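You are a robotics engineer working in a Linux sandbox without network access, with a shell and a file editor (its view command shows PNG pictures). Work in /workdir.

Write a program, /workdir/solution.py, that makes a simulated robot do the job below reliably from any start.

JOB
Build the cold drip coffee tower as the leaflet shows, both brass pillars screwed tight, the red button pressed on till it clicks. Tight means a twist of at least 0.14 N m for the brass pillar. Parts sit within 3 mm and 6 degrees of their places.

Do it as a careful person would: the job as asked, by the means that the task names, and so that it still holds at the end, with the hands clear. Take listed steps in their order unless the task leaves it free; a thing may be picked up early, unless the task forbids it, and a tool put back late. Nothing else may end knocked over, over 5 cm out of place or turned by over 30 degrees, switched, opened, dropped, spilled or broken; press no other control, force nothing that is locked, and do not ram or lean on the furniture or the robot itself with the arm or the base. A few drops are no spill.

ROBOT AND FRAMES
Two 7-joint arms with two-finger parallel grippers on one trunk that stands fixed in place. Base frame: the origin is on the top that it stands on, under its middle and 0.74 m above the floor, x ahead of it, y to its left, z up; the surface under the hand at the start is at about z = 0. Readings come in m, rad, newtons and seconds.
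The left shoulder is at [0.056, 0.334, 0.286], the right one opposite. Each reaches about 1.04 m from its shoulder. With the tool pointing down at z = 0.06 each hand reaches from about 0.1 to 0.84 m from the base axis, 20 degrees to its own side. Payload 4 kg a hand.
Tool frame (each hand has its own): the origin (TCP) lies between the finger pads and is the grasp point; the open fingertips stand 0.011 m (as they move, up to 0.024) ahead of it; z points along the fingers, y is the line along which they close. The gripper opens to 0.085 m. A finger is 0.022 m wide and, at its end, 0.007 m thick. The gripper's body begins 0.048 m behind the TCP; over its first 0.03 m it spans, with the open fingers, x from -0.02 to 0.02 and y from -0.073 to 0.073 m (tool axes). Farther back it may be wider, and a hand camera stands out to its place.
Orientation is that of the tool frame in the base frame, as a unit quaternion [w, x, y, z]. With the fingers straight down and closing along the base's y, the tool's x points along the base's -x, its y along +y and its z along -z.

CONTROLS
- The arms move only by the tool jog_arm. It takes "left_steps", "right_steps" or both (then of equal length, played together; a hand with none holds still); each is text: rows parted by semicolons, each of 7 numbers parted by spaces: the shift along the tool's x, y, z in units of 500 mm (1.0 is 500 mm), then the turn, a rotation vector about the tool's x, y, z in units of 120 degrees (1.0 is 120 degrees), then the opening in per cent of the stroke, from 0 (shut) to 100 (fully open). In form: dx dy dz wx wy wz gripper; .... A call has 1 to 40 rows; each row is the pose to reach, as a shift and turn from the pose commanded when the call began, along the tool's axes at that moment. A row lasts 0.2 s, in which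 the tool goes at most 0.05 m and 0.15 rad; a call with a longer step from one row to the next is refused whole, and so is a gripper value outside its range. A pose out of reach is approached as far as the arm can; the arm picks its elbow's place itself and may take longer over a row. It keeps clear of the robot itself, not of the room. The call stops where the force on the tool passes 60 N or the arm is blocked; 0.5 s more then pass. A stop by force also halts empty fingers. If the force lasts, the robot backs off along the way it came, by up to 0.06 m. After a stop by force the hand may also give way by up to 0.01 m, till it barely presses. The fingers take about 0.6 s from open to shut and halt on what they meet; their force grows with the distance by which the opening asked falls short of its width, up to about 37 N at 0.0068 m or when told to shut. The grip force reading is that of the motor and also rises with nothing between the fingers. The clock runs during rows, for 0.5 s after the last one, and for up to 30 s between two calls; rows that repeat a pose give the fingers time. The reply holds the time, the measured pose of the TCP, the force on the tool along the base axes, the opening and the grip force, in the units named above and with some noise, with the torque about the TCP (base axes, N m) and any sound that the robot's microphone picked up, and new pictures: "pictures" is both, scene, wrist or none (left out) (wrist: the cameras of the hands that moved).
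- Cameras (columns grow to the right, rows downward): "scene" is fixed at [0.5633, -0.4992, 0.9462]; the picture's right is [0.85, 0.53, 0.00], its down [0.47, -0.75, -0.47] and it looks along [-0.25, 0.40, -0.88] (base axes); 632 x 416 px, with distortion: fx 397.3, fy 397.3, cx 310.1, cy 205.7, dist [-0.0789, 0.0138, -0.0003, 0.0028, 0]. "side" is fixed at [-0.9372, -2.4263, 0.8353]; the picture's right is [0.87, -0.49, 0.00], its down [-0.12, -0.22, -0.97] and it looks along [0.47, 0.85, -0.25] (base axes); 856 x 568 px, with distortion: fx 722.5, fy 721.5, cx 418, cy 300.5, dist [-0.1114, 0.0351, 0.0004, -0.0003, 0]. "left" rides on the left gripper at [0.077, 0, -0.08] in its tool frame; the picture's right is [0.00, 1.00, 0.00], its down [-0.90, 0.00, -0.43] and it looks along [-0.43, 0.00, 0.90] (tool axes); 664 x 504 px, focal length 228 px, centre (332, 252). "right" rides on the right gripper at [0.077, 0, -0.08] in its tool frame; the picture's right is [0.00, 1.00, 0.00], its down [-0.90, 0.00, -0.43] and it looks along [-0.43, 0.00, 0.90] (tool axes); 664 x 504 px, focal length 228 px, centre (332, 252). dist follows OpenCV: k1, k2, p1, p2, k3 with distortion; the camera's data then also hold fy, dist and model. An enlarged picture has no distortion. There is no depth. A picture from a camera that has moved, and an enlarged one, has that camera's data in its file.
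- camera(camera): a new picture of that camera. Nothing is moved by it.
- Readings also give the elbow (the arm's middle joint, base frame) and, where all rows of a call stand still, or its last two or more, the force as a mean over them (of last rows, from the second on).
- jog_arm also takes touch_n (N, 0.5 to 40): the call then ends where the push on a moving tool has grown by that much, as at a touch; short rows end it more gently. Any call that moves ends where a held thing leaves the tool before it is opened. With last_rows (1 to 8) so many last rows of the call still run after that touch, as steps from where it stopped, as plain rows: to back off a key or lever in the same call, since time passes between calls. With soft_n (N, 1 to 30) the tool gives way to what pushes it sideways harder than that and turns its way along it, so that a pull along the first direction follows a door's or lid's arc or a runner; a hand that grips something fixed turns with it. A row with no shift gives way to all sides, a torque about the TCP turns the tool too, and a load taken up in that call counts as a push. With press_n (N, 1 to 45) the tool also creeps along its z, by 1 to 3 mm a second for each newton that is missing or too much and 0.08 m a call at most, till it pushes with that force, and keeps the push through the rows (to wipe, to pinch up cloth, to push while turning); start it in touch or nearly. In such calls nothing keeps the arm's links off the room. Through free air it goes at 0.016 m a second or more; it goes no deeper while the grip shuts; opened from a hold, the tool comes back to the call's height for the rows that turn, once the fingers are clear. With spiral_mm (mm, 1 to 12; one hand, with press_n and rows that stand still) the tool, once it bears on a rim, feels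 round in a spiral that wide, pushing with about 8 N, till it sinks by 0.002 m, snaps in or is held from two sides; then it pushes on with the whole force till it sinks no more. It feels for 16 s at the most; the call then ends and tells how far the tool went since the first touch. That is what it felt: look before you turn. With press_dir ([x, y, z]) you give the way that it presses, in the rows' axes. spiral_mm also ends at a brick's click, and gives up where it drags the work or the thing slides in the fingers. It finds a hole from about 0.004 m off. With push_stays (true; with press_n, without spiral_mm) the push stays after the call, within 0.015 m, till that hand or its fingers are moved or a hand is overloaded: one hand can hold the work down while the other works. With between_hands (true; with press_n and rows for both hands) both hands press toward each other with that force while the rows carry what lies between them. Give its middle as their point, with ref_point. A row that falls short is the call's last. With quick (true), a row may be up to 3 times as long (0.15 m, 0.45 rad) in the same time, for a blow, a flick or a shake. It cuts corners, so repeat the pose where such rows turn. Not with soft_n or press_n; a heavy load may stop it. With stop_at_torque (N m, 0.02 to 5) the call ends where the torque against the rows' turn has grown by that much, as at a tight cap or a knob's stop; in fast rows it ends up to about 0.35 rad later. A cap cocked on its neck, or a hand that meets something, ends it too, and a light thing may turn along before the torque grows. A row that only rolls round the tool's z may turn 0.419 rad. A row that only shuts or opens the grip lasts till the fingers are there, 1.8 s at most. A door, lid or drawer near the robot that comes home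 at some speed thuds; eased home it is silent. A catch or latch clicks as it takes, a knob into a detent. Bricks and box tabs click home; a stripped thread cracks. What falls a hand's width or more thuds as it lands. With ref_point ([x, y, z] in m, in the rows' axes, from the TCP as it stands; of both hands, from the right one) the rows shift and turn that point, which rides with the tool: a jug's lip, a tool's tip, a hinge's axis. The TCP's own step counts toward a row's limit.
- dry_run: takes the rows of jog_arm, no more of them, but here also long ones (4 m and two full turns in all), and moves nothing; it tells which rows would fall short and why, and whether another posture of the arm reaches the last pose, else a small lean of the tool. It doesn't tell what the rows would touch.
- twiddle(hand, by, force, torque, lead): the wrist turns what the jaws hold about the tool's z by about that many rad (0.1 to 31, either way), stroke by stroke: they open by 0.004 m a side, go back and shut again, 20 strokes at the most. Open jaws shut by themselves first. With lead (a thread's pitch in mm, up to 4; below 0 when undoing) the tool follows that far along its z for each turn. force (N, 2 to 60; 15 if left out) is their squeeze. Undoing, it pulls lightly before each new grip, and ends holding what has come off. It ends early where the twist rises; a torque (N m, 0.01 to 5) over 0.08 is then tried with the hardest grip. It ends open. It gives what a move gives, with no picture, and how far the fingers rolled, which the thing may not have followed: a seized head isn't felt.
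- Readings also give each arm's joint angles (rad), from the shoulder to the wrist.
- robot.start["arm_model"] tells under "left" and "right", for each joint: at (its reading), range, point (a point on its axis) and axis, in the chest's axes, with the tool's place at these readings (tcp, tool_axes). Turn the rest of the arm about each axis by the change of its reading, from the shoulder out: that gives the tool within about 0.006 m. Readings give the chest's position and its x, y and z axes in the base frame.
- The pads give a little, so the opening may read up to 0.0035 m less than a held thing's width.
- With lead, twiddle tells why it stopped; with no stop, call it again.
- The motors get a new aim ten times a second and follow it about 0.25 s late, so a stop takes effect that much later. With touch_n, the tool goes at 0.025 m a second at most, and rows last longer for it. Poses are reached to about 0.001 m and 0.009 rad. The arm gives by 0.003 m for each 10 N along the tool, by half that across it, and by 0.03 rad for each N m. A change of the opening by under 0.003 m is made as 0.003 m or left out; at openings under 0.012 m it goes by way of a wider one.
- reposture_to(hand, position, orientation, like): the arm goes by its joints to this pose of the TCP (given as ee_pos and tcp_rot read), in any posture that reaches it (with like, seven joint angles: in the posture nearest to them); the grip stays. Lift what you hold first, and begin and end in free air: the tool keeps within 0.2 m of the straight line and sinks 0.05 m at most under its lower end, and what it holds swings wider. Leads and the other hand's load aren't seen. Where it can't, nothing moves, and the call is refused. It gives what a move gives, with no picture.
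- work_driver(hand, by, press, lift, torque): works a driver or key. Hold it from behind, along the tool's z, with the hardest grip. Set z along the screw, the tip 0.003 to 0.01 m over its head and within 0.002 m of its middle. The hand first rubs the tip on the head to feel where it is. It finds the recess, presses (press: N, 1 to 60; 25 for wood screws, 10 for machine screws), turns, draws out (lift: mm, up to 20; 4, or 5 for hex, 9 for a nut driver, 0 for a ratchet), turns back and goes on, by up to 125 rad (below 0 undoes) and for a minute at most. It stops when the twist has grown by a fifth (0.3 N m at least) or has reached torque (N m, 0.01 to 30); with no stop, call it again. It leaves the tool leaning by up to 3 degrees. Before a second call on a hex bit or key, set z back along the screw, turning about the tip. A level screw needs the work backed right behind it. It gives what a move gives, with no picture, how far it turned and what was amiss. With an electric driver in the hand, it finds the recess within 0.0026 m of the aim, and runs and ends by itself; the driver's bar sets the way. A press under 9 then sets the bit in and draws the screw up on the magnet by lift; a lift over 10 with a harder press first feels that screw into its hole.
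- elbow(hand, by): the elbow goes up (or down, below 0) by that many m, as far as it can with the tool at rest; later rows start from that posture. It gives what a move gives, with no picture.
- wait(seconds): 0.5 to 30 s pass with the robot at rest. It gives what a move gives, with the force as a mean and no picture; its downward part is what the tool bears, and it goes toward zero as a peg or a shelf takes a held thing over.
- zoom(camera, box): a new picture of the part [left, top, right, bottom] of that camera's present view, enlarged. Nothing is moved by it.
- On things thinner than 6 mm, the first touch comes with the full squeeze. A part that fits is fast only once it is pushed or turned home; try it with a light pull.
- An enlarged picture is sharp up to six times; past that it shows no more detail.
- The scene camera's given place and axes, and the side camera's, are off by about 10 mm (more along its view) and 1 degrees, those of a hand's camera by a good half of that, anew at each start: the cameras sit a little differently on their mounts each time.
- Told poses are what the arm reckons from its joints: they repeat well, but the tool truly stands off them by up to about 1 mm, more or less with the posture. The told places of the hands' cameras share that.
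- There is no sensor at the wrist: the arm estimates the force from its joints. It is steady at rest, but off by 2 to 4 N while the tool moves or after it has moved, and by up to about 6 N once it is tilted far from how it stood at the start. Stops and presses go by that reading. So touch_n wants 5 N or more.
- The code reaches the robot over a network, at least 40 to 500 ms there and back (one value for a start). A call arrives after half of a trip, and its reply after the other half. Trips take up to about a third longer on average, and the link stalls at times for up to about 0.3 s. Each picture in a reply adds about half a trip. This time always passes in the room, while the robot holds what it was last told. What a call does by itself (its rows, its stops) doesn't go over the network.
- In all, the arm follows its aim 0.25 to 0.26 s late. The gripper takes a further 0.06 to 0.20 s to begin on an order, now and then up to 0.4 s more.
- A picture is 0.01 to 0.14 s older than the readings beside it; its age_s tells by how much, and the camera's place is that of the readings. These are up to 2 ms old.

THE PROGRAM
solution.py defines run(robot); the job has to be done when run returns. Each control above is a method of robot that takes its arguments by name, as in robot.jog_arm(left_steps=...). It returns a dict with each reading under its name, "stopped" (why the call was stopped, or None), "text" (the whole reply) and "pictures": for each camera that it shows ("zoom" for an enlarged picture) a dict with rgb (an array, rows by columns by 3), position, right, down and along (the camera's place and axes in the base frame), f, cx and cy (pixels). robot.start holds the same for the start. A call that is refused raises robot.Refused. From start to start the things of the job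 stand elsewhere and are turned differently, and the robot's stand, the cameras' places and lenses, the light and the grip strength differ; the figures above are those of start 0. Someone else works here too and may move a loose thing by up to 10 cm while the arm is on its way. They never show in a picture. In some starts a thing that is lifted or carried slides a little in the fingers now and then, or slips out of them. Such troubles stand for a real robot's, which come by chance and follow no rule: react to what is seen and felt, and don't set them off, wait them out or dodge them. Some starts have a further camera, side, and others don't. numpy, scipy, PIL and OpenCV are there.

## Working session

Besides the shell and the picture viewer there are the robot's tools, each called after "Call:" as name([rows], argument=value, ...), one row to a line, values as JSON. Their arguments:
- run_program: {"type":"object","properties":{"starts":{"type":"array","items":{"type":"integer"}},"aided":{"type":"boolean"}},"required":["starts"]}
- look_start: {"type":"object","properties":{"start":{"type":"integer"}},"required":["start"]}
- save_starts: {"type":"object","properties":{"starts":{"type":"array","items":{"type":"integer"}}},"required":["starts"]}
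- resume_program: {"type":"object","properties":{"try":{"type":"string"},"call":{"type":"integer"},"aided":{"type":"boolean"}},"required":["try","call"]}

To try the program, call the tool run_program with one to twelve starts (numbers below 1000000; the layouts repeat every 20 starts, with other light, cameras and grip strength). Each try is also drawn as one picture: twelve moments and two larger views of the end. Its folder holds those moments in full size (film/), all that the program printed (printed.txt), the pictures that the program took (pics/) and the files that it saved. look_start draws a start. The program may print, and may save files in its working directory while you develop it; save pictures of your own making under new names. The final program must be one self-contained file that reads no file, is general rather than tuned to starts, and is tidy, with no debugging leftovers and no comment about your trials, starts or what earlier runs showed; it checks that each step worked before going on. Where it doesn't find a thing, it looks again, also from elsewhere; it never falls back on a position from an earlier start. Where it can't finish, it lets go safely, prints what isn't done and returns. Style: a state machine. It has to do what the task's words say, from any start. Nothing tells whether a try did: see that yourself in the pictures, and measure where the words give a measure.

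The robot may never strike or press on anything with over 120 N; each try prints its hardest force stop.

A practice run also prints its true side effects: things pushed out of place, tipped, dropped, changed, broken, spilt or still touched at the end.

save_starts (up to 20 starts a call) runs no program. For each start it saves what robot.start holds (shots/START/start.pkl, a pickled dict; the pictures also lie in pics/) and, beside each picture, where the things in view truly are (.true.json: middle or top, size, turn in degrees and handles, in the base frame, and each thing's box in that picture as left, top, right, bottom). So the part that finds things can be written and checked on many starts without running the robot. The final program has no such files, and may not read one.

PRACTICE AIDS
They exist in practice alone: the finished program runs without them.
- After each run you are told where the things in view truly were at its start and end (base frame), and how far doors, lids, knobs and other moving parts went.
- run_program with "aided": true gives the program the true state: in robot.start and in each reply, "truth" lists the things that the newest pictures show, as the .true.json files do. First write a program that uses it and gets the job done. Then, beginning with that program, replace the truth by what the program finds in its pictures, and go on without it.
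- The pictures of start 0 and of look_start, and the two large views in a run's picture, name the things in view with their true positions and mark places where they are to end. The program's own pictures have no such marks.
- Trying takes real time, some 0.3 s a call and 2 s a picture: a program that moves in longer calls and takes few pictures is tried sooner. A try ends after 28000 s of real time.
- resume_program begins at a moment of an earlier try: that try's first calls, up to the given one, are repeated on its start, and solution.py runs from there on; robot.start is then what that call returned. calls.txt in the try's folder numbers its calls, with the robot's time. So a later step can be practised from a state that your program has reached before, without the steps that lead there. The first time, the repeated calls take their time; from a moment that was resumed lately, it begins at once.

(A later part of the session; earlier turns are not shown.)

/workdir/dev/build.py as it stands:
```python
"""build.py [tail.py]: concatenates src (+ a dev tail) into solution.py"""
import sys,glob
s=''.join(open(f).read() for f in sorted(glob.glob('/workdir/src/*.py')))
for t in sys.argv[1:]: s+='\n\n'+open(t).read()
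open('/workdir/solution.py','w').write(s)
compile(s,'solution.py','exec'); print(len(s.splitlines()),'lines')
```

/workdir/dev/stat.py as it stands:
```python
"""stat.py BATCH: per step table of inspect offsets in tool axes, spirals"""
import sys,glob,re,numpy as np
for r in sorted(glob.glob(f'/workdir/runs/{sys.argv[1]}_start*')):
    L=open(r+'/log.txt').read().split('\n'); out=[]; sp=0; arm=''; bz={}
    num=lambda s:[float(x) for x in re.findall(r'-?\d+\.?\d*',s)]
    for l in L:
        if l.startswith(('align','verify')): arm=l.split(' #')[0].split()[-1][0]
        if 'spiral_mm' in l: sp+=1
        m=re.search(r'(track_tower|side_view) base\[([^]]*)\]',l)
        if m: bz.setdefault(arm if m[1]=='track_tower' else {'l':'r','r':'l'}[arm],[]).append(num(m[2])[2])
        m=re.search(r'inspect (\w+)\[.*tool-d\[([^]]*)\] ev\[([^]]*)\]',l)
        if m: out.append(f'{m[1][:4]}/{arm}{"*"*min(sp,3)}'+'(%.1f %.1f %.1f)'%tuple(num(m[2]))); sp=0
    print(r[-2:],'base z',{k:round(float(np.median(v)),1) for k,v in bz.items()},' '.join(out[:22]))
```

```bash
cd /workdir; grep -h -i "OUTCOME.*button\|DROP.*button\|TRUTH.*button" runs/02[456]_*/log.txt | cut -c1-160 | head -20; grep -c "refind button.*lean\[ *-\?[1-9][0-9]\|refind button.*lean\[.* -\?[1-9][0-9]" runs/02[456]_*/log.txt | grep -v ":0"; python3 dev/stat.py 027 2>&1 | tail -40 | cut -c1-200
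```

```text
00 base z {'l': 0.3, 'r': 0.5} coas/l(0.3 -0.4 2.2) cara/r(0.6 -0.6 0.9) coll/r(-0.4 -0.7 0.8) deck/l(0.1 0.0 0.5) pill/l(-1.4 1.2 2.1) pill/l(-0.1 0.5 2.3) cham/l(-0.1 -0.7 0.3) filt/r(-0.3 0.6 -0.0)
91 base z {'l': 0.3, 'r': 0.6} coas/l(-0.0 0.3 0.5) cara/r(0.3 -0.6 0.7) coll/r(-0.3 0.1 0.6) deck/l(-0.5 -0.3 0.3) pill/l(-1.5 0.5 0.2) pill/l(0.0 0.3 0.4) cham/l(-0.1 0.4 0.1) filt/r(-0.7 -0.6 -0.1)
92 base z {'l': -0.2, 'r': 0.6} coas/l(-0.2 0.4 0.5) cara/r(-0.3 -0.3 0.8) coll/r(-0.4 -0.4 0.4) deck/l(0.0 -0.3 0.1) pill/l(-0.5 -0.0 0.7) pill/l(0.5 1.4 0.4) cham/r(-0.1 -0.1 0.1) filt/r(-0.1 0.3 0.
93 base z {'r': 0.8, 'l': 0.1} coas/r(-1.1 0.7 0.5) cara/r(-0.4 -0.3 0.7) coll/r(1.1 -0.2 0.5) deck/l(0.5 0.1 -0.6) pill/l(0.3 0.1 -0.1) pill/l(0.4 -0.5 -0.2) cham/r(0.0 0.3 0.1) filt/r(-0.7 0.2 0.1) 
94 base z {'l': 0.5, 'r': 0.7} coas/l(-0.1 -0.3 0.5) cara/r(0.3 -0.9 0.7) coll/r(-0.6 -0.3 0.9) deck/l(-0.4 0.2 0.3) pill/l(-0.1 0.0 0.3) pill/l(-0.2 -0.2 0.7) cham/r(-0.6 -0.3 0.2) filt/r(-0.2 -0.6 -
95 base z {'l': 0.2, 'r': -0.4} coas/l(-0.2 0.4 0.6) cara/r(-0.2 -0.7 0.4) coll/r(-0.7 -0.1 0.2) deck/l(-0.4 0.5 0.0) pill/l(-0.4 0.1 0.5) pill/l(-0.1 -0.2 -0.4) cham/r(0.2 0.3 0.3) filt/r(-0.2 -0.6 0
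96 base z {'l': 0.5, 'r': 0.4} coas/l(0.1 -0.2 0.4) cara/r(0.2 0.1 0.6) coll/r(0.1 0.3 0.2) deck/l(-0.4 0.2 0.3) pill/l(0.0 -0.2 0.5) pill/l(0.2 -0.3 -0.2) cham/l(-0.4 -0.0 -0.0) filt/r(-0.2 0.1 -0.2)
97 base z {'l': 0.2, 'r': 0.2} coas/l(-0.3 -0.5 0.2) cara/r(-0.0 -0.0 -0.0) coll/r(-0.1 0.4 0.4) deck/l(0.2 0.1 0.4) pill/l(-0.4 0.1 2.7) pill/l*(0.1 0.2 2.0) cham/l(0.4 0.3 0.2) filt/r(0.2 0.4 0.1) s
98 base z {'l': 0.7, 'r': 0.4} coas/l(-0.1 0.3 -0.0) cara/l(0.0 0.7 0.2) coll/r(0.0 0.4 0.5) deck/l(0.2 0.3 0.3) pill/l(-0.3 -0.6 0.8) pill/l(-1.0 -0.4 0.6) cham/r(-1.0 0.4 0.3) filt/r(0.7 -0.9 0.2) s
99 base z {'l': 1.1, 'r': 0.6} coas/l(-0.6 0.0 -0.3) cara/r(-0.6 -0.3 0.6) coll/r(-0.4 -0.1 0.4) deck/l(-0.0 0.2 0.1) pill/l(-0.5 0.0 0.7) pill/l(1.3 0.2 0.5) cham/l(0.4 -0.4 0.2) filt/r(0.3 -0.8 -0.2
```

```bash
cd /workdir; grep -h "!!\|SLID\|GONE" runs/027_start{92,93,94,95,96,97,98,99,100}/log.txt | cut -c1-170 | head -30; python3 dev/build.py dev/tail_log.py; rm -rf /tmp/src_029; cp -r src /tmp/src_029
```

```text
  load#215 chamber[321.9  39.9 113.2] lean[-0.4 -0.3] tool-d[ 0.4 -0.   3.3] -3.3:[0.48, 0.53] -3.3:[0.48, 0.53] 3.1:[0.21, 0.02] -3.3:[0.46, 0.52] -14.1:[0.12, 0.13] -20
  load#268 spreader[ 354.8 -113.2   43.2] lean[-0.2  0.5] tool-d[ 0.1 -0.   4.9] 0.7:[0.1] -4.9:[0.59] SLID
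  !! Trouble the hand finds no way to put it down
  load#326 finial[229.  -54.8  83.3] lean[ 0.1 -0.1] tool-d[-0.6 -0.   6.7] 0.1:[0.05] -6.0:[0.5] -6.7:[0.5] SLID
  load#175 pillar[392.6 297.8  15.6] lean[-0.1  0.1] tool-d[-0.   0.1 32. ] -0.1:[0.17] -4.4:[0.19] -13.1:[0.25] -18.3:[0.32] -28.0:[0.51] -32.0:[0.66] SLID
  load#261 spreader[234.8 110.5 150.1] lean[-0.1 -0.5] tool-d[-0.8  0.1  4.3] -4.4:[0.37, 0.12] -4.4:[0.37, 0.12] 3.1:[0.11, 0.07] -4.6:[0.39, 0.11] SLID
  load#124 deck[235.5  94.  157.3] lean[-0.1  0. ] yaw -89.4 tool-d[ 0.4 -0.1  5.3] 0.1:[0.18] -5.3:[0.7] -6.0:[0.64] SLID
  load#224 chamber[295.8  63.8 109.5] lean[-0.1 -0.1] tool-d[-1.4  0.1  6.7] -2.3:[0.3, 0.11] -2.2:[0.32, 0.11] 9.4:[0.17, -0.0] -6.8:[0.52, 0.54] -6.9:[0.52, 0.52] -17.7
2436 lines
```

Call:
run_program(starts=[101,102,103,104,105,106,108,110,111,112])

```text
start 101: the program ran to its end; ended at 833 s after 343 calls; force stops 0; side effects: none; picture: runs/029_start101/film.png
truly, at the start (base frame, m): drip tower base middle [0.234, 0.001, 0.061], turned -59.0 degrees; cork coaster middle [0.185, 0.171, 0.021], turned -93.0 degrees; glass carafe middle [0.366, -0.406, 0.036], turned 98.0 degrees; carafe collar middle [0.359, -0.161, 0.015], turned 116.0 degrees; walnut deck middle [0.259, 0.328, 0.02], turned -93.0 degrees; walnut deck middle [0.349, 0.323, 0.02], turned -93.0 degrees; pillar finial middle [0.296, 0.214, 0.019], turned -124.0 degrees; pillar finial middle [0.347, -0.064, 0.011], turned -91.0 degrees; amber coffee chamber middle [0.023, -0.111, 0.026], turned -158.0 degrees; stem filter middle [0.284, -0.24, 0.03], turned 29.0 degrees; drip spreader middle [0.456, -0.286, 0.007], turned 88.0 degrees; drip valve seat middle [0.348, -0.319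, 0.028], turned -159.0 degrees; valve rod middle [0.315, -0.387, 0.05], turned -90.0 degrees; blue water tank middle [0.093, -0.428, 0.023], turned 117.0 degrees; tank lid middle [0.157, -0.331, 0.016], turned 65.0 degrees; brass pillar middle [0.347, 0.202, 0.051], turned -93.0 degrees
truly, at the end (base frame, m): drip tower base middle [0.234, 0.001, 0.061], turned -60.0 degrees; cork coaster middle [0.235, 0.001, 0.022], turned -134.0 degrees; glass carafe middle [0.235, 0.002, 0.052], turned -160.0 degrees; carafe collar middle [0.235, 0.001, 0.081], turned 156.0 degrees; walnut deck middle [0.234, 0.001, 0.104], turned -59.0 degrees; walnut deck middle [0.234, 0.001, 0.178], turned 120.0 degrees; pillar finial middle [0.296, 0.214, 0.019], turned -125.0 degrees; pillar finial middle [0.293, -0.092, 0.009], turned 108.0 degrees; amber coffee chamber middle [0.234, 0.001, 0.12], turned -108.0 degrees; stem filter middle [0.235, 0.001, 0.12], turned 47.0 degrees; drip spreader middle [0.234, 0.001, 0.147], turned 139.0 degrees; drip valve seat middle [0.348, -0.319, 0.028], turned -159.0 degrees; valve rod middle [0.315, -0.387, 0.05], turned -90.0 degrees; blue water tank middle [0.093, -0.428, 0.023], turned 117.0 degrees; tank lid middle [0.157, -0.331, 0.016], turned 65.0 degrees; brass pillar middle [0.205, 0.051, 0.151], turned -134.0 degrees
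first finial, carry: the finial slipped out of the fingers
first finial, approach: neither hand can get at it
first finial, approach: neither hand can get at it
first finial, approach: neither hand can get at it
first finial, approach: neither hand can get at it
Not done: first finial, second finial, seat, rod, tank, lid, button

start 102: the program ran to its end; ended at 1026 s after 530 calls; force stops 0; side effects: none; picture: runs/029_start102/film.png
truly, at the start (base frame, m): drip tower base middle [0.189, 0.051, 0.061], turned 2.0 degrees; cork coaster middle [0.181, 0.209, 0.021], turned -89.0 degrees; glass carafe middle [0.083, -0.099, 0.028], turned -94.0 degrees; carafe collar middle [0.513, -0.304, 0.007], turned -132.0 degrees; walnut deck middle [0.242, 0.37, 0.02], turned -89.0 degrees; walnut deck middle [0.332, 0.372, 0.02], turned -89.0 degrees; pillar finial middle [0.265, 0.251, 0.019], turned -89.0 degrees; pillar finial middle [0.183, 0.384, 0.019], turned 156.0 degrees; amber coffee chamber middle [0.346, -0.012, 0.026], turned 117.0 degrees; stem filter middle [0.295, -0.187, 0.03], turned -90.0 degrees; drip spreader middle [0.363, -0.162, 0.015], turned 104.0 degrees; drip valve seat middle [0.259, -0.279, 0.028], turned 144.0 degrees; valve rod middle [0.315, -0.337, 0.05], turned -90.0 degrees; blue water tank middle [0.119, -0.22, 0.023], turned -158.0 degrees; tank lid middle [0.375, -0.381, 0.015], turned 101.0 degrees; brass pillar middle [0.34, 0.253, 0.051], turned -89.0 degrees
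truly, at the end (base frame, m): drip tower base middle [0.189, 0.051, 0.061], turned 2.0 degrees; cork coaster middle [0.189, 0.05, 0.022], turned -89.0 degrees; glass carafe middle [0.189, 0.05, 0.052], turned -34.0 degrees; carafe collar middle [0.189, 0.051, 0.081], turned -58.0 degrees; walnut deck middle [0.188, 0.051, 0.104], turned -178.0 degrees; walnut deck middle [0.189, 0.05, 0.178], turned -178.0 degrees; pillar finial middle [0.131, 0.049, 0.193], turned -118.0 degrees; pillar finial middle [0.247, 0.052, 0.193], turned 146.0 degrees; amber coffee chamber middle [0.188, 0.051, 0.12], turned 147.0 degrees; stem filter middle [0.189, 0.052, 0.12], turned -45.0 degrees; drip spreader middle [0.189, 0.051, 0.147], turned 154.0 degrees; drip valve seat middle [0.189, 0.05, 0.18], turned -115.0 degrees; valve rod middle [0.189, 0.05, 0.214], turned -11.0 degrees; blue water tank middle [0.188, 0.05, 0.209], turned -128.0 degrees; tank lid middle [0.189, 0.051, 0.236], turned 139.0 degrees; brass pillar middle [0.247, 0.052, 0.151], turned -112.0 degrees
tank, carry: the tank slipped out of the fingers
The tower is built.

start 103: the program ran to its end; ended at 1113 s after 504 calls; force stops 0; side effects: none; picture: runs/029_start103/film.png
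truly, at the start (base frame, m): drip tower base middle [0.29, 0.065, 0.061], turned -31.0 degrees; cork coaster middle [0.31, 0.21, 0.021], turned -90.0 degrees; glass carafe middle [0.258, -0.245, 0.034], turned 170.0 degrees; carafe collar middle [0.399, -0.098, 0.015], turned 39.0 degrees; walnut deck middle [0.375, 0.37, 0.02], turned -90.0 degrees; walnut deck middle [0.465, 0.37, 0.02], turned -90.0 degrees; pillar finial middle [0.395, 0.25, 0.019], turned -90.0 degrees; pillar finial middle [0.123, 0.171, 0.011], turned -97.0 degrees; amber coffee chamber middle [0.479, -0.308, 0.034], turned -156.0 degrees; stem filter middle [0.395, -0.187, 0.03], turned -90.0 degrees; drip spreader middle [0.458, 0.106, 0.007], turned 88.0 degrees; drip valve seat middle [0.216, -0.079, 0.02], turned 119.0 degrees; valve rod middle [0.415, -0.337, 0.05], turned -90.0 degrees; blue water tank middle [0.305, -0.37, 0.029], turned 114.0 degrees; tank lid middle [0.586, -0.224, 0.01], turned 59.0 degrees; brass pillar middle [0.47, 0.25, 0.051], turned -90.0 degrees
truly, at the end (base frame, m): drip tower base middle [0.29, 0.065, 0.061], turned -32.0 degrees; cork coaster middle [0.29, 0.065, 0.022], turned -120.0 degrees; glass carafe middle [0.29, 0.064, 0.052], turned -161.0 degrees; carafe collar middle [0.29, 0.065, 0.081], turned 57.0 degrees; walnut deck middle [0.29, 0.065, 0.104], turned 148.0 degrees; walnut deck middle [0.29, 0.065, 0.178], turned 148.0 degrees; pillar finial middle [0.34, 0.035, 0.193], turned -100.0 degrees; pillar finial middle [0.241, 0.096, 0.193], turned -137.0 degrees; amber coffee chamber middle [0.291, 0.066, 0.12], turned -106.0 degrees; stem filter middle [0.29, 0.066, 0.12], turned -60.0 degrees; drip spreader middle [0.29, 0.066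, 0.147], turned 67.0 degrees; drip valve seat middle [0.291, 0.066, 0.18], turned 119.0 degrees; valve rod middle [0.29, 0.066, 0.214], turned -31.0 degrees; blue water tank middle [0.29, 0.066, 0.209], turned -137.0 degrees; tank lid middle [0.29, 0.067, 0.236], turned 94.0 degrees; brass pillar middle [0.241, 0.096, 0.151], turned -134.0 degrees
collar, pick: it doesn't show from just before the fingers
The tower is built.

start 104: the program ran to its end; ended at 1118 s after 501 calls; force stops 0; side effects: none; picture: runs/029_start104/film.png
truly, at the start (base frame, m): drip tower base middle [0.208, 0.102, 0.061], turned 20.0 degrees; cork coaster middle [0.21, 0.26, 0.021], turned -90.0 degrees; glass carafe middle [0.132, -0.016, 0.028], turned 172.0 degrees; carafe collar middle [0.338, -0.024, 0.015], turned -28.0 degrees; walnut deck middle [0.275, 0.42, 0.02], turned -90.0 degrees; walnut deck middle [0.365, 0.42, 0.02], turned -90.0 degrees; pillar finial middle [0.295, 0.3, 0.019], turned -90.0 degrees; pillar finial middle [0.442, 0.435, 0.011], turned 69.0 degrees; amber coffee chamber middle [0.216, -0.407, 0.026], turned -122.0 degrees; stem filter middle [0.27, -0.193, 0.03], turned 107.0 degrees; drip spreader middle [0.553, -0.266, 0.007], turned 168.0 degrees; drip valve seat middle [0.359, -0.222, 0.028], turned -46.0 degrees; valve rod middle [0.315, -0.287, 0.05], turned -90.0 degrees; blue water tank middle [0.2, -0.14, 0.031], turned 162.0 degrees; tank lid middle [0.354, 0.161, 0.01], turned -164.0 degrees; brass pillar middle [0.37, 0.3, 0.051], turned -90.0 degrees
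truly, at the end (base frame, m): drip tower base middle [0.208, 0.102, 0.061], turned 20.0 degrees; cork coaster middle [0.209, 0.103, 0.022], turned -110.0 degrees; glass carafe middle [0.208, 0.103, 0.052], turned -168.0 degrees; carafe collar middle [0.208, 0.103, 0.081], turned -8.0 degrees; walnut deck middle [0.209, 0.102, 0.104], turned -160.0 degrees; walnut deck middle [0.208, 0.102, 0.178], turned -160.0 degrees; pillar finial middle [0.154, 0.082, 0.193], turned 161.0 degrees; pillar finial middle [0.263, 0.121, 0.193], turned 19.0 degrees; amber coffee chamber middle [0.21, 0.101, 0.12], turned 99.0 degrees; stem filter middle [0.21, 0.101, 0.12], turned 149.0 degrees; drip spreader middle [0.21, 0.101, 0.147], turned -132.0 degrees; drip valve seat middle [0.209, 0.102, 0.18], turned 15.0 degrees; blue water tank middle [0.209, 0.103, 0.209], turned 172.0 degrees; tank lid middle [0.209, 0.103, 0.236], turned 132.0 degrees; brass pillar middle [0.263, 0.122, 0.151], turned -103.0 degrees; brass pillar middle [0.154, 0.082, 0.151], turned -132.0 degrees
The tower is built.

start 105: the program ran to its end; ended at 955 s after 518 calls; force stops 0; side effects: none; picture: runs/029_start105/film.png
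truly, at the start (base frame, m): drip tower base middle [0.29, 0.088, 0.061], turned -15.0 degrees; cork coaster middle [0.31, 0.21, 0.021], turned -90.0 degrees; glass carafe middle [0.272, -0.056, 0.033], turned 63.0 degrees; carafe collar middle [0.356, -0.02, 0.007], turned -60.0 degrees; walnut deck middle [0.375, 0.37, 0.02], turned -90.0 degrees; walnut deck middle [0.465, 0.37, 0.02], turned -90.0 degrees; pillar finial middle [0.4, 0.26, 0.019], turned 5.0 degrees; pillar finial middle [0.486, 0.104, 0.011], turned -58.0 degrees; amber coffee chamber middle [0.245, -0.405, 0.026], turned -89.0 degrees; stem filter middle [0.404, -0.231, 0.03], turned 85.0 degrees; drip spreader middle [0.479, -0.347, 0.015], turned -104.0 degrees; drip valve seat middle [0.195, -0.156, 0.02], turned 115.0 degrees; valve rod middle [0.415, -0.337, 0.05], turned -90.0 degrees; blue water tank middle [0.342, -0.313, 0.031], turned -113.0 degrees; tank lid middle [0.454, -0.006, 0.01], turned -129.0 degrees; brass pillar middle [0.47, 0.25, 0.051], turned -90.0 degrees
truly, at the end (base frame, m): drip tower base middle [0.288, 0.092, 0.061], turned -11.0 degrees; cork coaster middle [0.288, 0.093, 0.022], turned -96.0 degrees; glass carafe middle [0.288, 0.094, 0.052], turned 48.0 degrees; carafe collar middle [0.288, 0.094, 0.081], turned -36.0 degrees; walnut deck middle [0.288, 0.092, 0.104], turned 168.0 degrees; walnut deck middle [0.288, 0.092, 0.178], turned 169.0 degrees; pillar finial middle [0.231, 0.103, 0.193], turned -23.0 degrees; pillar finial middle [0.345, 0.081, 0.193], turned -45.0 degrees; amber coffee chamber middle [0.288, 0.093, 0.12], turned -15.0 degrees; stem filter middle [0.288, 0.093, 0.12], turned 146.0 degrees; drip spreader middle [0.288, 0.093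, 0.147], turned -47.0 degrees; drip valve seat middle [0.289, 0.093, 0.18], turned 115.0 degrees; valve rod middle [0.29, 0.093, 0.214], turned -19.0 degrees; blue water tank middle [0.29, 0.093, 0.209], turned -53.0 degrees; tank lid middle [0.29, 0.094, 0.236], turned -98.0 degrees; brass pillar middle [0.231, 0.104, 0.151], turned -133.0 degrees
The tower is built.

start 106: the program ran to its end; ended at 1005 s after 527 calls; force stops 0; side effects: none; picture: runs/029_start106/film.png
truly, at the start (base frame, m): drip tower base middle [0.282, 0.109, 0.061], turned -24.0 degrees; cork coaster middle [0.26, 0.26, 0.021], turned -90.0 degrees; glass carafe middle [0.109, 0.205, 0.028], turned 137.0 degrees; carafe collar middle [0.243, -0.122, 0.015], turned -106.0 degrees; walnut deck middle [0.325, 0.42, 0.02], turned -90.0 degrees; walnut deck middle [0.415, 0.42, 0.02], turned -90.0 degrees; pillar finial middle [0.343, 0.319, 0.019], turned 12.0 degrees; pillar finial middle [0.269, 0.354, 0.019], turned 179.0 degrees; amber coffee chamber middle [0.276, -0.252, 0.034], turned 79.0 degrees; stem filter middle [0.325, -0.169, 0.03], turned 75.0 degrees; drip spreader middle [0.553, -0.19, 0.007], turned 42.0 degrees; drip valve seat middle [0.082, -0.138, 0.02], turned -43.0 degrees; valve rod middle [0.365, -0.287, 0.05], turned -90.0 degrees; blue water tank middle [0.291, -0.368, 0.023], turned -92.0 degrees; tank lid middle [0.452, -0.313, 0.015], turned 129.0 degrees; brass pillar middle [0.42, 0.3, 0.051], turned -90.0 degrees
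truly, at the end (base frame, m): drip tower base middle [0.282, 0.109, 0.061], turned -26.0 degrees; cork coaster middle [0.283, 0.109, 0.022], turned -91.0 degrees; glass carafe middle [0.283, 0.11, 0.052], turned 135.0 degrees; carafe collar middle [0.283, 0.11, 0.081], turned -103.0 degrees; walnut deck middle [0.282, 0.109, 0.104], turned 154.0 degrees; walnut deck middle [0.283, 0.109, 0.178], turned 154.0 degrees; pillar finial middle [0.334, 0.083, 0.193], turned -75.0 degrees; pillar finial middle [0.231, 0.134, 0.193], turned 170.0 degrees; amber coffee chamber middle [0.282, 0.108, 0.12], turned 177.0 degrees; stem filter middle [0.283, 0.108, 0.12], turned 98.0 degrees; drip spreader middle [0.282, 0.107, 0.147], turned 111.0 degrees; drip valve seat middle [0.284, 0.109, 0.18], turned 37.0 degrees; valve rod middle [0.284, 0.108, 0.214], turned 10.0 degrees; blue water tank middle [0.284, 0.109, 0.209], turned 18.0 degrees; tank lid middle [0.285, 0.109, 0.236], turned -122.0 degrees; brass pillar middle [0.23, 0.134, 0.151], turned -134.0 degrees
upper deck, carry: the deck slipped out of the fingers
button, pick: it doesn't show from just before the fingers
The tower is built.

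start 108: the program ran to its end; ended at 1082 s after 518 calls; force stops 0; side effects: none; picture: runs/029_start108/film.png
truly, at the start (base frame, m): drip tower base middle [0.238, 0.03, 0.061], turned 4.0 degrees; cork coaster middle [0.26, 0.21, 0.021], turned -90.0 degrees; glass carafe middle [0.38, -0.025, 0.028], turned 114.0 degrees; carafe collar middle [0.235, -0.101, 0.015], turned 175.0 degrees; walnut deck middle [0.325, 0.37, 0.02], turned -90.0 degrees; walnut deck middle [0.415, 0.37, 0.02], turned -90.0 degrees; pillar finial middle [0.37, 0.265, 0.019], turned -70.0 degrees; pillar finial middle [0.542, 0.388, 0.011], turned -110.0 degrees; amber coffee chamber middle [0.271, -0.435, 0.026], turned 72.0 degrees; stem filter middle [0.345, -0.187, 0.03], turned -90.0 degrees; drip spreader middle [0.275, -0.193, 0.015], turned -112.0 degrees; drip valve seat middle [0.173, -0.269, 0.02], turned -173.0 degrees; valve rod middle [0.365, -0.337, 0.05], turned -90.0 degrees; blue water tank middle [0.097, -0.062, 0.023], turned 27.0 degrees; tank lid middle [0.542, -0.324, 0.01], turned 145.0 degrees; brass pillar middle [0.42, 0.25, 0.051], turned -90.0 degrees
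truly, at the end (base frame, m): drip tower base middle [0.238, 0.03, 0.061], turned 4.0 degrees; cork coaster middle [0.238, 0.03, 0.022], turned -90.0 degrees; glass carafe middle [0.239, 0.03, 0.052], turned 153.0 degrees; carafe collar middle [0.24, 0.03, 0.081], turned -96.0 degrees; walnut deck middle [0.238, 0.029, 0.104], turned -176.0 degrees; walnut deck middle [0.238, 0.029, 0.178], turned -177.0 degrees; pillar finial middle [0.18, 0.026, 0.193], turned -110.0 degrees; pillar finial middle [0.296, 0.033, 0.193], turned -159.0 degrees; amber coffee chamber middle [0.238, 0.029, 0.12], turned 172.0 degrees; stem filter middle [0.238, 0.03, 0.12], turned -23.0 degrees; drip spreader middle [0.238, 0.03, 0.147], turned -52.0 degrees; drip valve seat middle [0.238, 0.03, 0.18], turned -154.0 degrees; valve rod middle [0.239, 0.03, 0.214], turned 9.0 degrees; blue water tank middle [0.238, 0.03, 0.209], turned 57.0 degrees; tank lid middle [0.239, 0.029, 0.236], turned -116.0 degrees; brass pillar middle [0.296, 0.033, 0.151], turned -122.0 degrees
tank, pick: it doesn't show from just before the fingers
The tower is built.

start 110: the program ran to its end; ended at 932 s after 504 calls; force stops 0; side effects: none; picture: runs/029_start110/film.png
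truly, at the start (base frame, m): drip tower base middle [0.234, 0.025, 0.061], turned 155.0 degrees; cork coaster middle [0.248, 0.172, 0.021], turned -83.0 degrees; glass carafe middle [0.072, -0.106, 0.028], turned -36.0 degrees; carafe collar middle [0.403, -0.308, 0.015], turned 133.0 degrees; walnut deck middle [0.292, 0.339, 0.02], turned -83.0 degrees; walnut deck middle [0.381, 0.35, 0.02], turned -83.0 degrees; pillar finial middle [0.289, 0.24, 0.019], turned -83.0 degrees; pillar finial middle [0.378, 0.08, 0.011], turned -108.0 degrees; amber coffee chamber middle [0.384, -0.09, 0.026], turned -19.0 degrees; stem filter middle [0.345, -0.237, 0.03], turned -90.0 degrees; drip spreader middle [0.422, -0.503, 0.007], turned 126.0 degrees; drip valve seat middle [0.297, -0.328, 0.028], turned 123.0 degrees; valve rod middle [0.365, -0.387, 0.05], turned -90.0 degrees; blue water tank middle [0.283, -0.48, 0.023], turned -99.0 degrees; tank lid middle [0.224, -0.11, 0.015], turned 157.0 degrees; brass pillar middle [0.401, 0.232, 0.051], turned -83.0 degrees
truly, at the end (base frame, m): drip tower base middle [0.234, 0.025, 0.061], turned 155.0 degrees; cork coaster middle [0.233, 0.026, 0.022], turned -113.0 degrees; glass carafe middle [0.234, 0.026, 0.052], turned -7.0 degrees; carafe collar middle [0.234, 0.025, 0.081], turned -118.0 degrees; walnut deck middle [0.234, 0.025, 0.104], turned 155.0 degrees; walnut deck middle [0.234, 0.025, 0.178], turned 155.0 degrees; pillar finial middle [0.181, 0.05, 0.193], turned -113.0 degrees; pillar finial middle [0.286, 0.001, 0.193], turned -98.0 degrees; amber coffee chamber middle [0.234, 0.025, 0.12], turned 11.0 degrees; stem filter middle [0.234, 0.026, 0.12], turned -52.0 degrees; drip spreader middle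 [0.234, 0.025, 0.147], turned -115.0 degrees; drip valve seat middle [0.234, 0.026, 0.18], turned -158.0 degrees; valve rod middle [0.234, 0.026, 0.214], turned 30.0 degrees; blue water tank middle [0.234, 0.026, 0.209], turned -60.0 degrees; tank lid middle [0.234, 0.025, 0.236], turned 127.0 degrees; brass pillar middle [0.181, 0.05, 0.151], turned -138.0 degrees
The tower is built.

start 111: the program ran to its end; ended at 957 s after 524 calls; force stops 0; side effects: none; picture: runs/029_start111/film.png
truly, at the start (base frame, m): drip tower base middle [0.282, 0.089, 0.061], turned -172.0 degrees; cork coaster middle [0.31, 0.21, 0.021], turned -90.0 degrees; glass carafe middle [0.442, -0.006, 0.028], turned 139.0 degrees; carafe collar middle [0.171, -0.065, 0.007], turned -138.0 degrees; walnut deck middle [0.375, 0.37, 0.02], turned -90.0 degrees; walnut deck middle [0.465, 0.37, 0.02], turned -90.0 degrees; pillar finial middle [0.395, 0.25, 0.019], turned -90.0 degrees; pillar finial middle [0.242, 0.311, 0.011], turned 47.0 degrees; amber coffee chamber middle [0.192, -0.301, 0.026], turned -156.0 degrees; stem filter middle [0.368, -0.166, 0.03], turned 2.0 degrees; drip spreader middle [0.472, -0.11, 0.015], turned -90.0 degrees; drip valve seat middle [0.39, -0.097, 0.028], turned -41.0 degrees; valve rod middle [0.415, -0.337, 0.05], turned -90.0 degrees; blue water tank middle [0.558, -0.378, 0.023], turned -19.0 degrees; tank lid middle [0.48, -0.244, 0.018], turned 101.0 degrees; brass pillar middle [0.47, 0.25, 0.051], turned -90.0 degrees
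truly, at the end (base frame, m): drip tower base middle [0.282, 0.089, 0.061], turned -173.0 degrees; cork coaster middle [0.283, 0.09, 0.022], turned -79.0 degrees; glass carafe middle [0.282, 0.091, 0.052], turned -162.0 degrees; carafe collar middle [0.282, 0.092, 0.081], turned -138.0 degrees; walnut deck middle [0.282, 0.09, 0.104], turned -173.0 degrees; walnut deck middle [0.282, 0.089, 0.178], turned -173.0 degrees; pillar finial middle [0.339, 0.097, 0.193], turned -110.0 degrees; pillar finial middle [0.225, 0.082, 0.193], turned 67.0 degrees; amber coffee chamber middle [0.281, 0.089, 0.12], turned -126.0 degrees; stem filter middle [0.281, 0.089, 0.12], turned 65.0 degrees; drip spreader middle [0.281, 0.09, 0.147], turned -70.0 degrees; drip valve seat middle [0.282, 0.09, 0.18], turned 19.0 degrees; valve rod middle [0.282, 0.09, 0.214], turned 10.0 degrees; blue water tank middle [0.282, 0.09, 0.209], turned 81.0 degrees; tank lid middle [0.283, 0.09, 0.236], turned -180.0 degrees; brass pillar middle [0.34, 0.097, 0.151], turned -115.0 degrees
The tower is built.

start 112: the program ran to its end; ended at 1121 s after 656 calls; force stops 0; side effects: drip knob on the floor; picture: runs/029_start112/film.png
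truly, at the start (base frame, m): drip tower base middle [0.321, 0.039, 0.061], turned -104.0 degrees; cork coaster middle [0.298, 0.206, 0.021], turned -88.0 degrees; glass carafe middle [0.642, -0.264, 0.028], turned -91.0 degrees; carafe collar middle [0.442, -0.007, 0.007], turned -15.0 degrees; walnut deck middle [0.358, 0.368, 0.02], turned -88.0 degrees; walnut deck middle [0.448, 0.371, 0.02], turned -88.0 degrees; pillar finial middle [0.381, 0.248, 0.019], turned -88.0 degrees; pillar finial middle [0.229, -0.055, 0.011], turned 54.0 degrees; amber coffee chamber middle [0.372, -0.403, 0.026], turned -165.0 degrees; stem filter middle [0.385, -0.165, 0.03], turned -100.0 degrees; drip spreader middle [0.3, -0.105, 0.015], turned 9.0 degrees; drip valve seat middle [0.427, -0.273, 0.028], turned -110.0 degrees; valve rod middle [0.415, -0.337, 0.05], turned -90.0 degrees; blue water tank middle [0.278, -0.368, 0.029], turned -12.0 degrees; tank lid middle [0.173, -0.189, 0.01], turned 7.0 degrees; brass pillar middle [0.456, 0.251, 0.051], turned -88.0 degrees
truly, at the end (base frame, m): drip tower base middle [0.325, 0.041, 0.061], turned -100.0 degrees; cork coaster middle [0.325, 0.042, 0.022], turned -4.0 degrees; glass carafe middle [0.326, 0.042, 0.052], turned -67.0 degrees; carafe collar middle [0.325, 0.043, 0.081], turned 8.0 degrees; walnut deck middle [0.326, 0.041, 0.104], turned -100.0 degrees; walnut deck middle [0.325, 0.042, 0.178], turned -100.0 degrees; pillar finial middle [0.335, 0.099, 0.193], turned -67.0 degrees; pillar finial middle [0.314, -0.016, 0.193], turned 28.0 degrees; amber coffee chamber middle [0.326, 0.042, 0.12], turned -52.0 degrees; stem filter middle [0.326, 0.042, 0.12], turned -68.0 degrees; drip spreader middle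 [0.326, 0.042, 0.147], turned 12.0 degrees; drip valve seat middle [0.326, 0.042, 0.18], turned -60.0 degrees; valve rod middle [0.326, 0.042, 0.214], turned -38.0 degrees; blue water tank middle [0.326, 0.042, 0.209], turned 95.0 degrees; tank lid middle [0.326, 0.042, 0.236], turned 68.0 degrees; brass pillar middle [0.335, 0.098, 0.151], turned -126.0 degrees
upper deck, carry: the deck slipped out of the fingers
first finial, set_down: the hand finds no way to put it down
second finial, verify: it isn't firmly in its place yet
button, pick: it doesn't show from just before the fingers
button, verify: it isn't firmly in its place yet
button, search: it is nowhere to be seen
button, search: it is nowhere to be seen
button, search: it is nowhere to be seen
Not done: button
```

```bash
cd /workdir; ls; ls src dev; wc -l src/*
```

```text
dev
pics
runs
shots
solution.py
src
start0
dev:
ba.py
build.py
case.sh
common.py
dims.py
dims2.py
drops.py
ev.sh
ex_base.py
fits.py
grid.py
grip.pkl
grip_ba.py
grip_ba2.py
he.pkl
kin0.py
lay.png
lay.py
lay2.py
leaf_a.png
leaf_b.png
leaf_c.png
leaflet.png
lg.sh
lib0.py
lib1.py
mock.py
mock_all.py
mounts.pkl
resume.py
scenes0.png
scenes1.png
show_head.py
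side.py
stat.py
stitch.py
sub.py
svchk.py
t.png
t2.png
t3.png
t_base.py
t_col.py
t_det.py
t_det2.py
t_det3.py
t_he.py
t_he2.py
t_hold.py
t_leaf.py
t_parts.py
t_parts2.py
tail_drop.py
tail_log.py
tail_survey.py
why.py

src:
a_geometry.py
b_chain.py
c_shapes.py
c_sparts.py
d_vision.py
e_fit.py
f_search.py
g_arm.py
h_room.py
i_steps.py
j_scene.py
k_plans.py
l_lookout.py
m_job.py
   112 src/a_geometry.py
   100 src/b_chain.py
   223 src/c_shapes.py
    60 src/c_sparts.py
   204 src/d_vision.py
   123 src/e_fit.py
   188 src/f_search.py
   177 src/g_arm.py
   144 src/h_room.py
    74 src/i_steps.py
    98 src/j_scene.py
   142 src/k_plans.py
   290 src/l_lookout.py
   381 src/m_job.py
  2316 total
```

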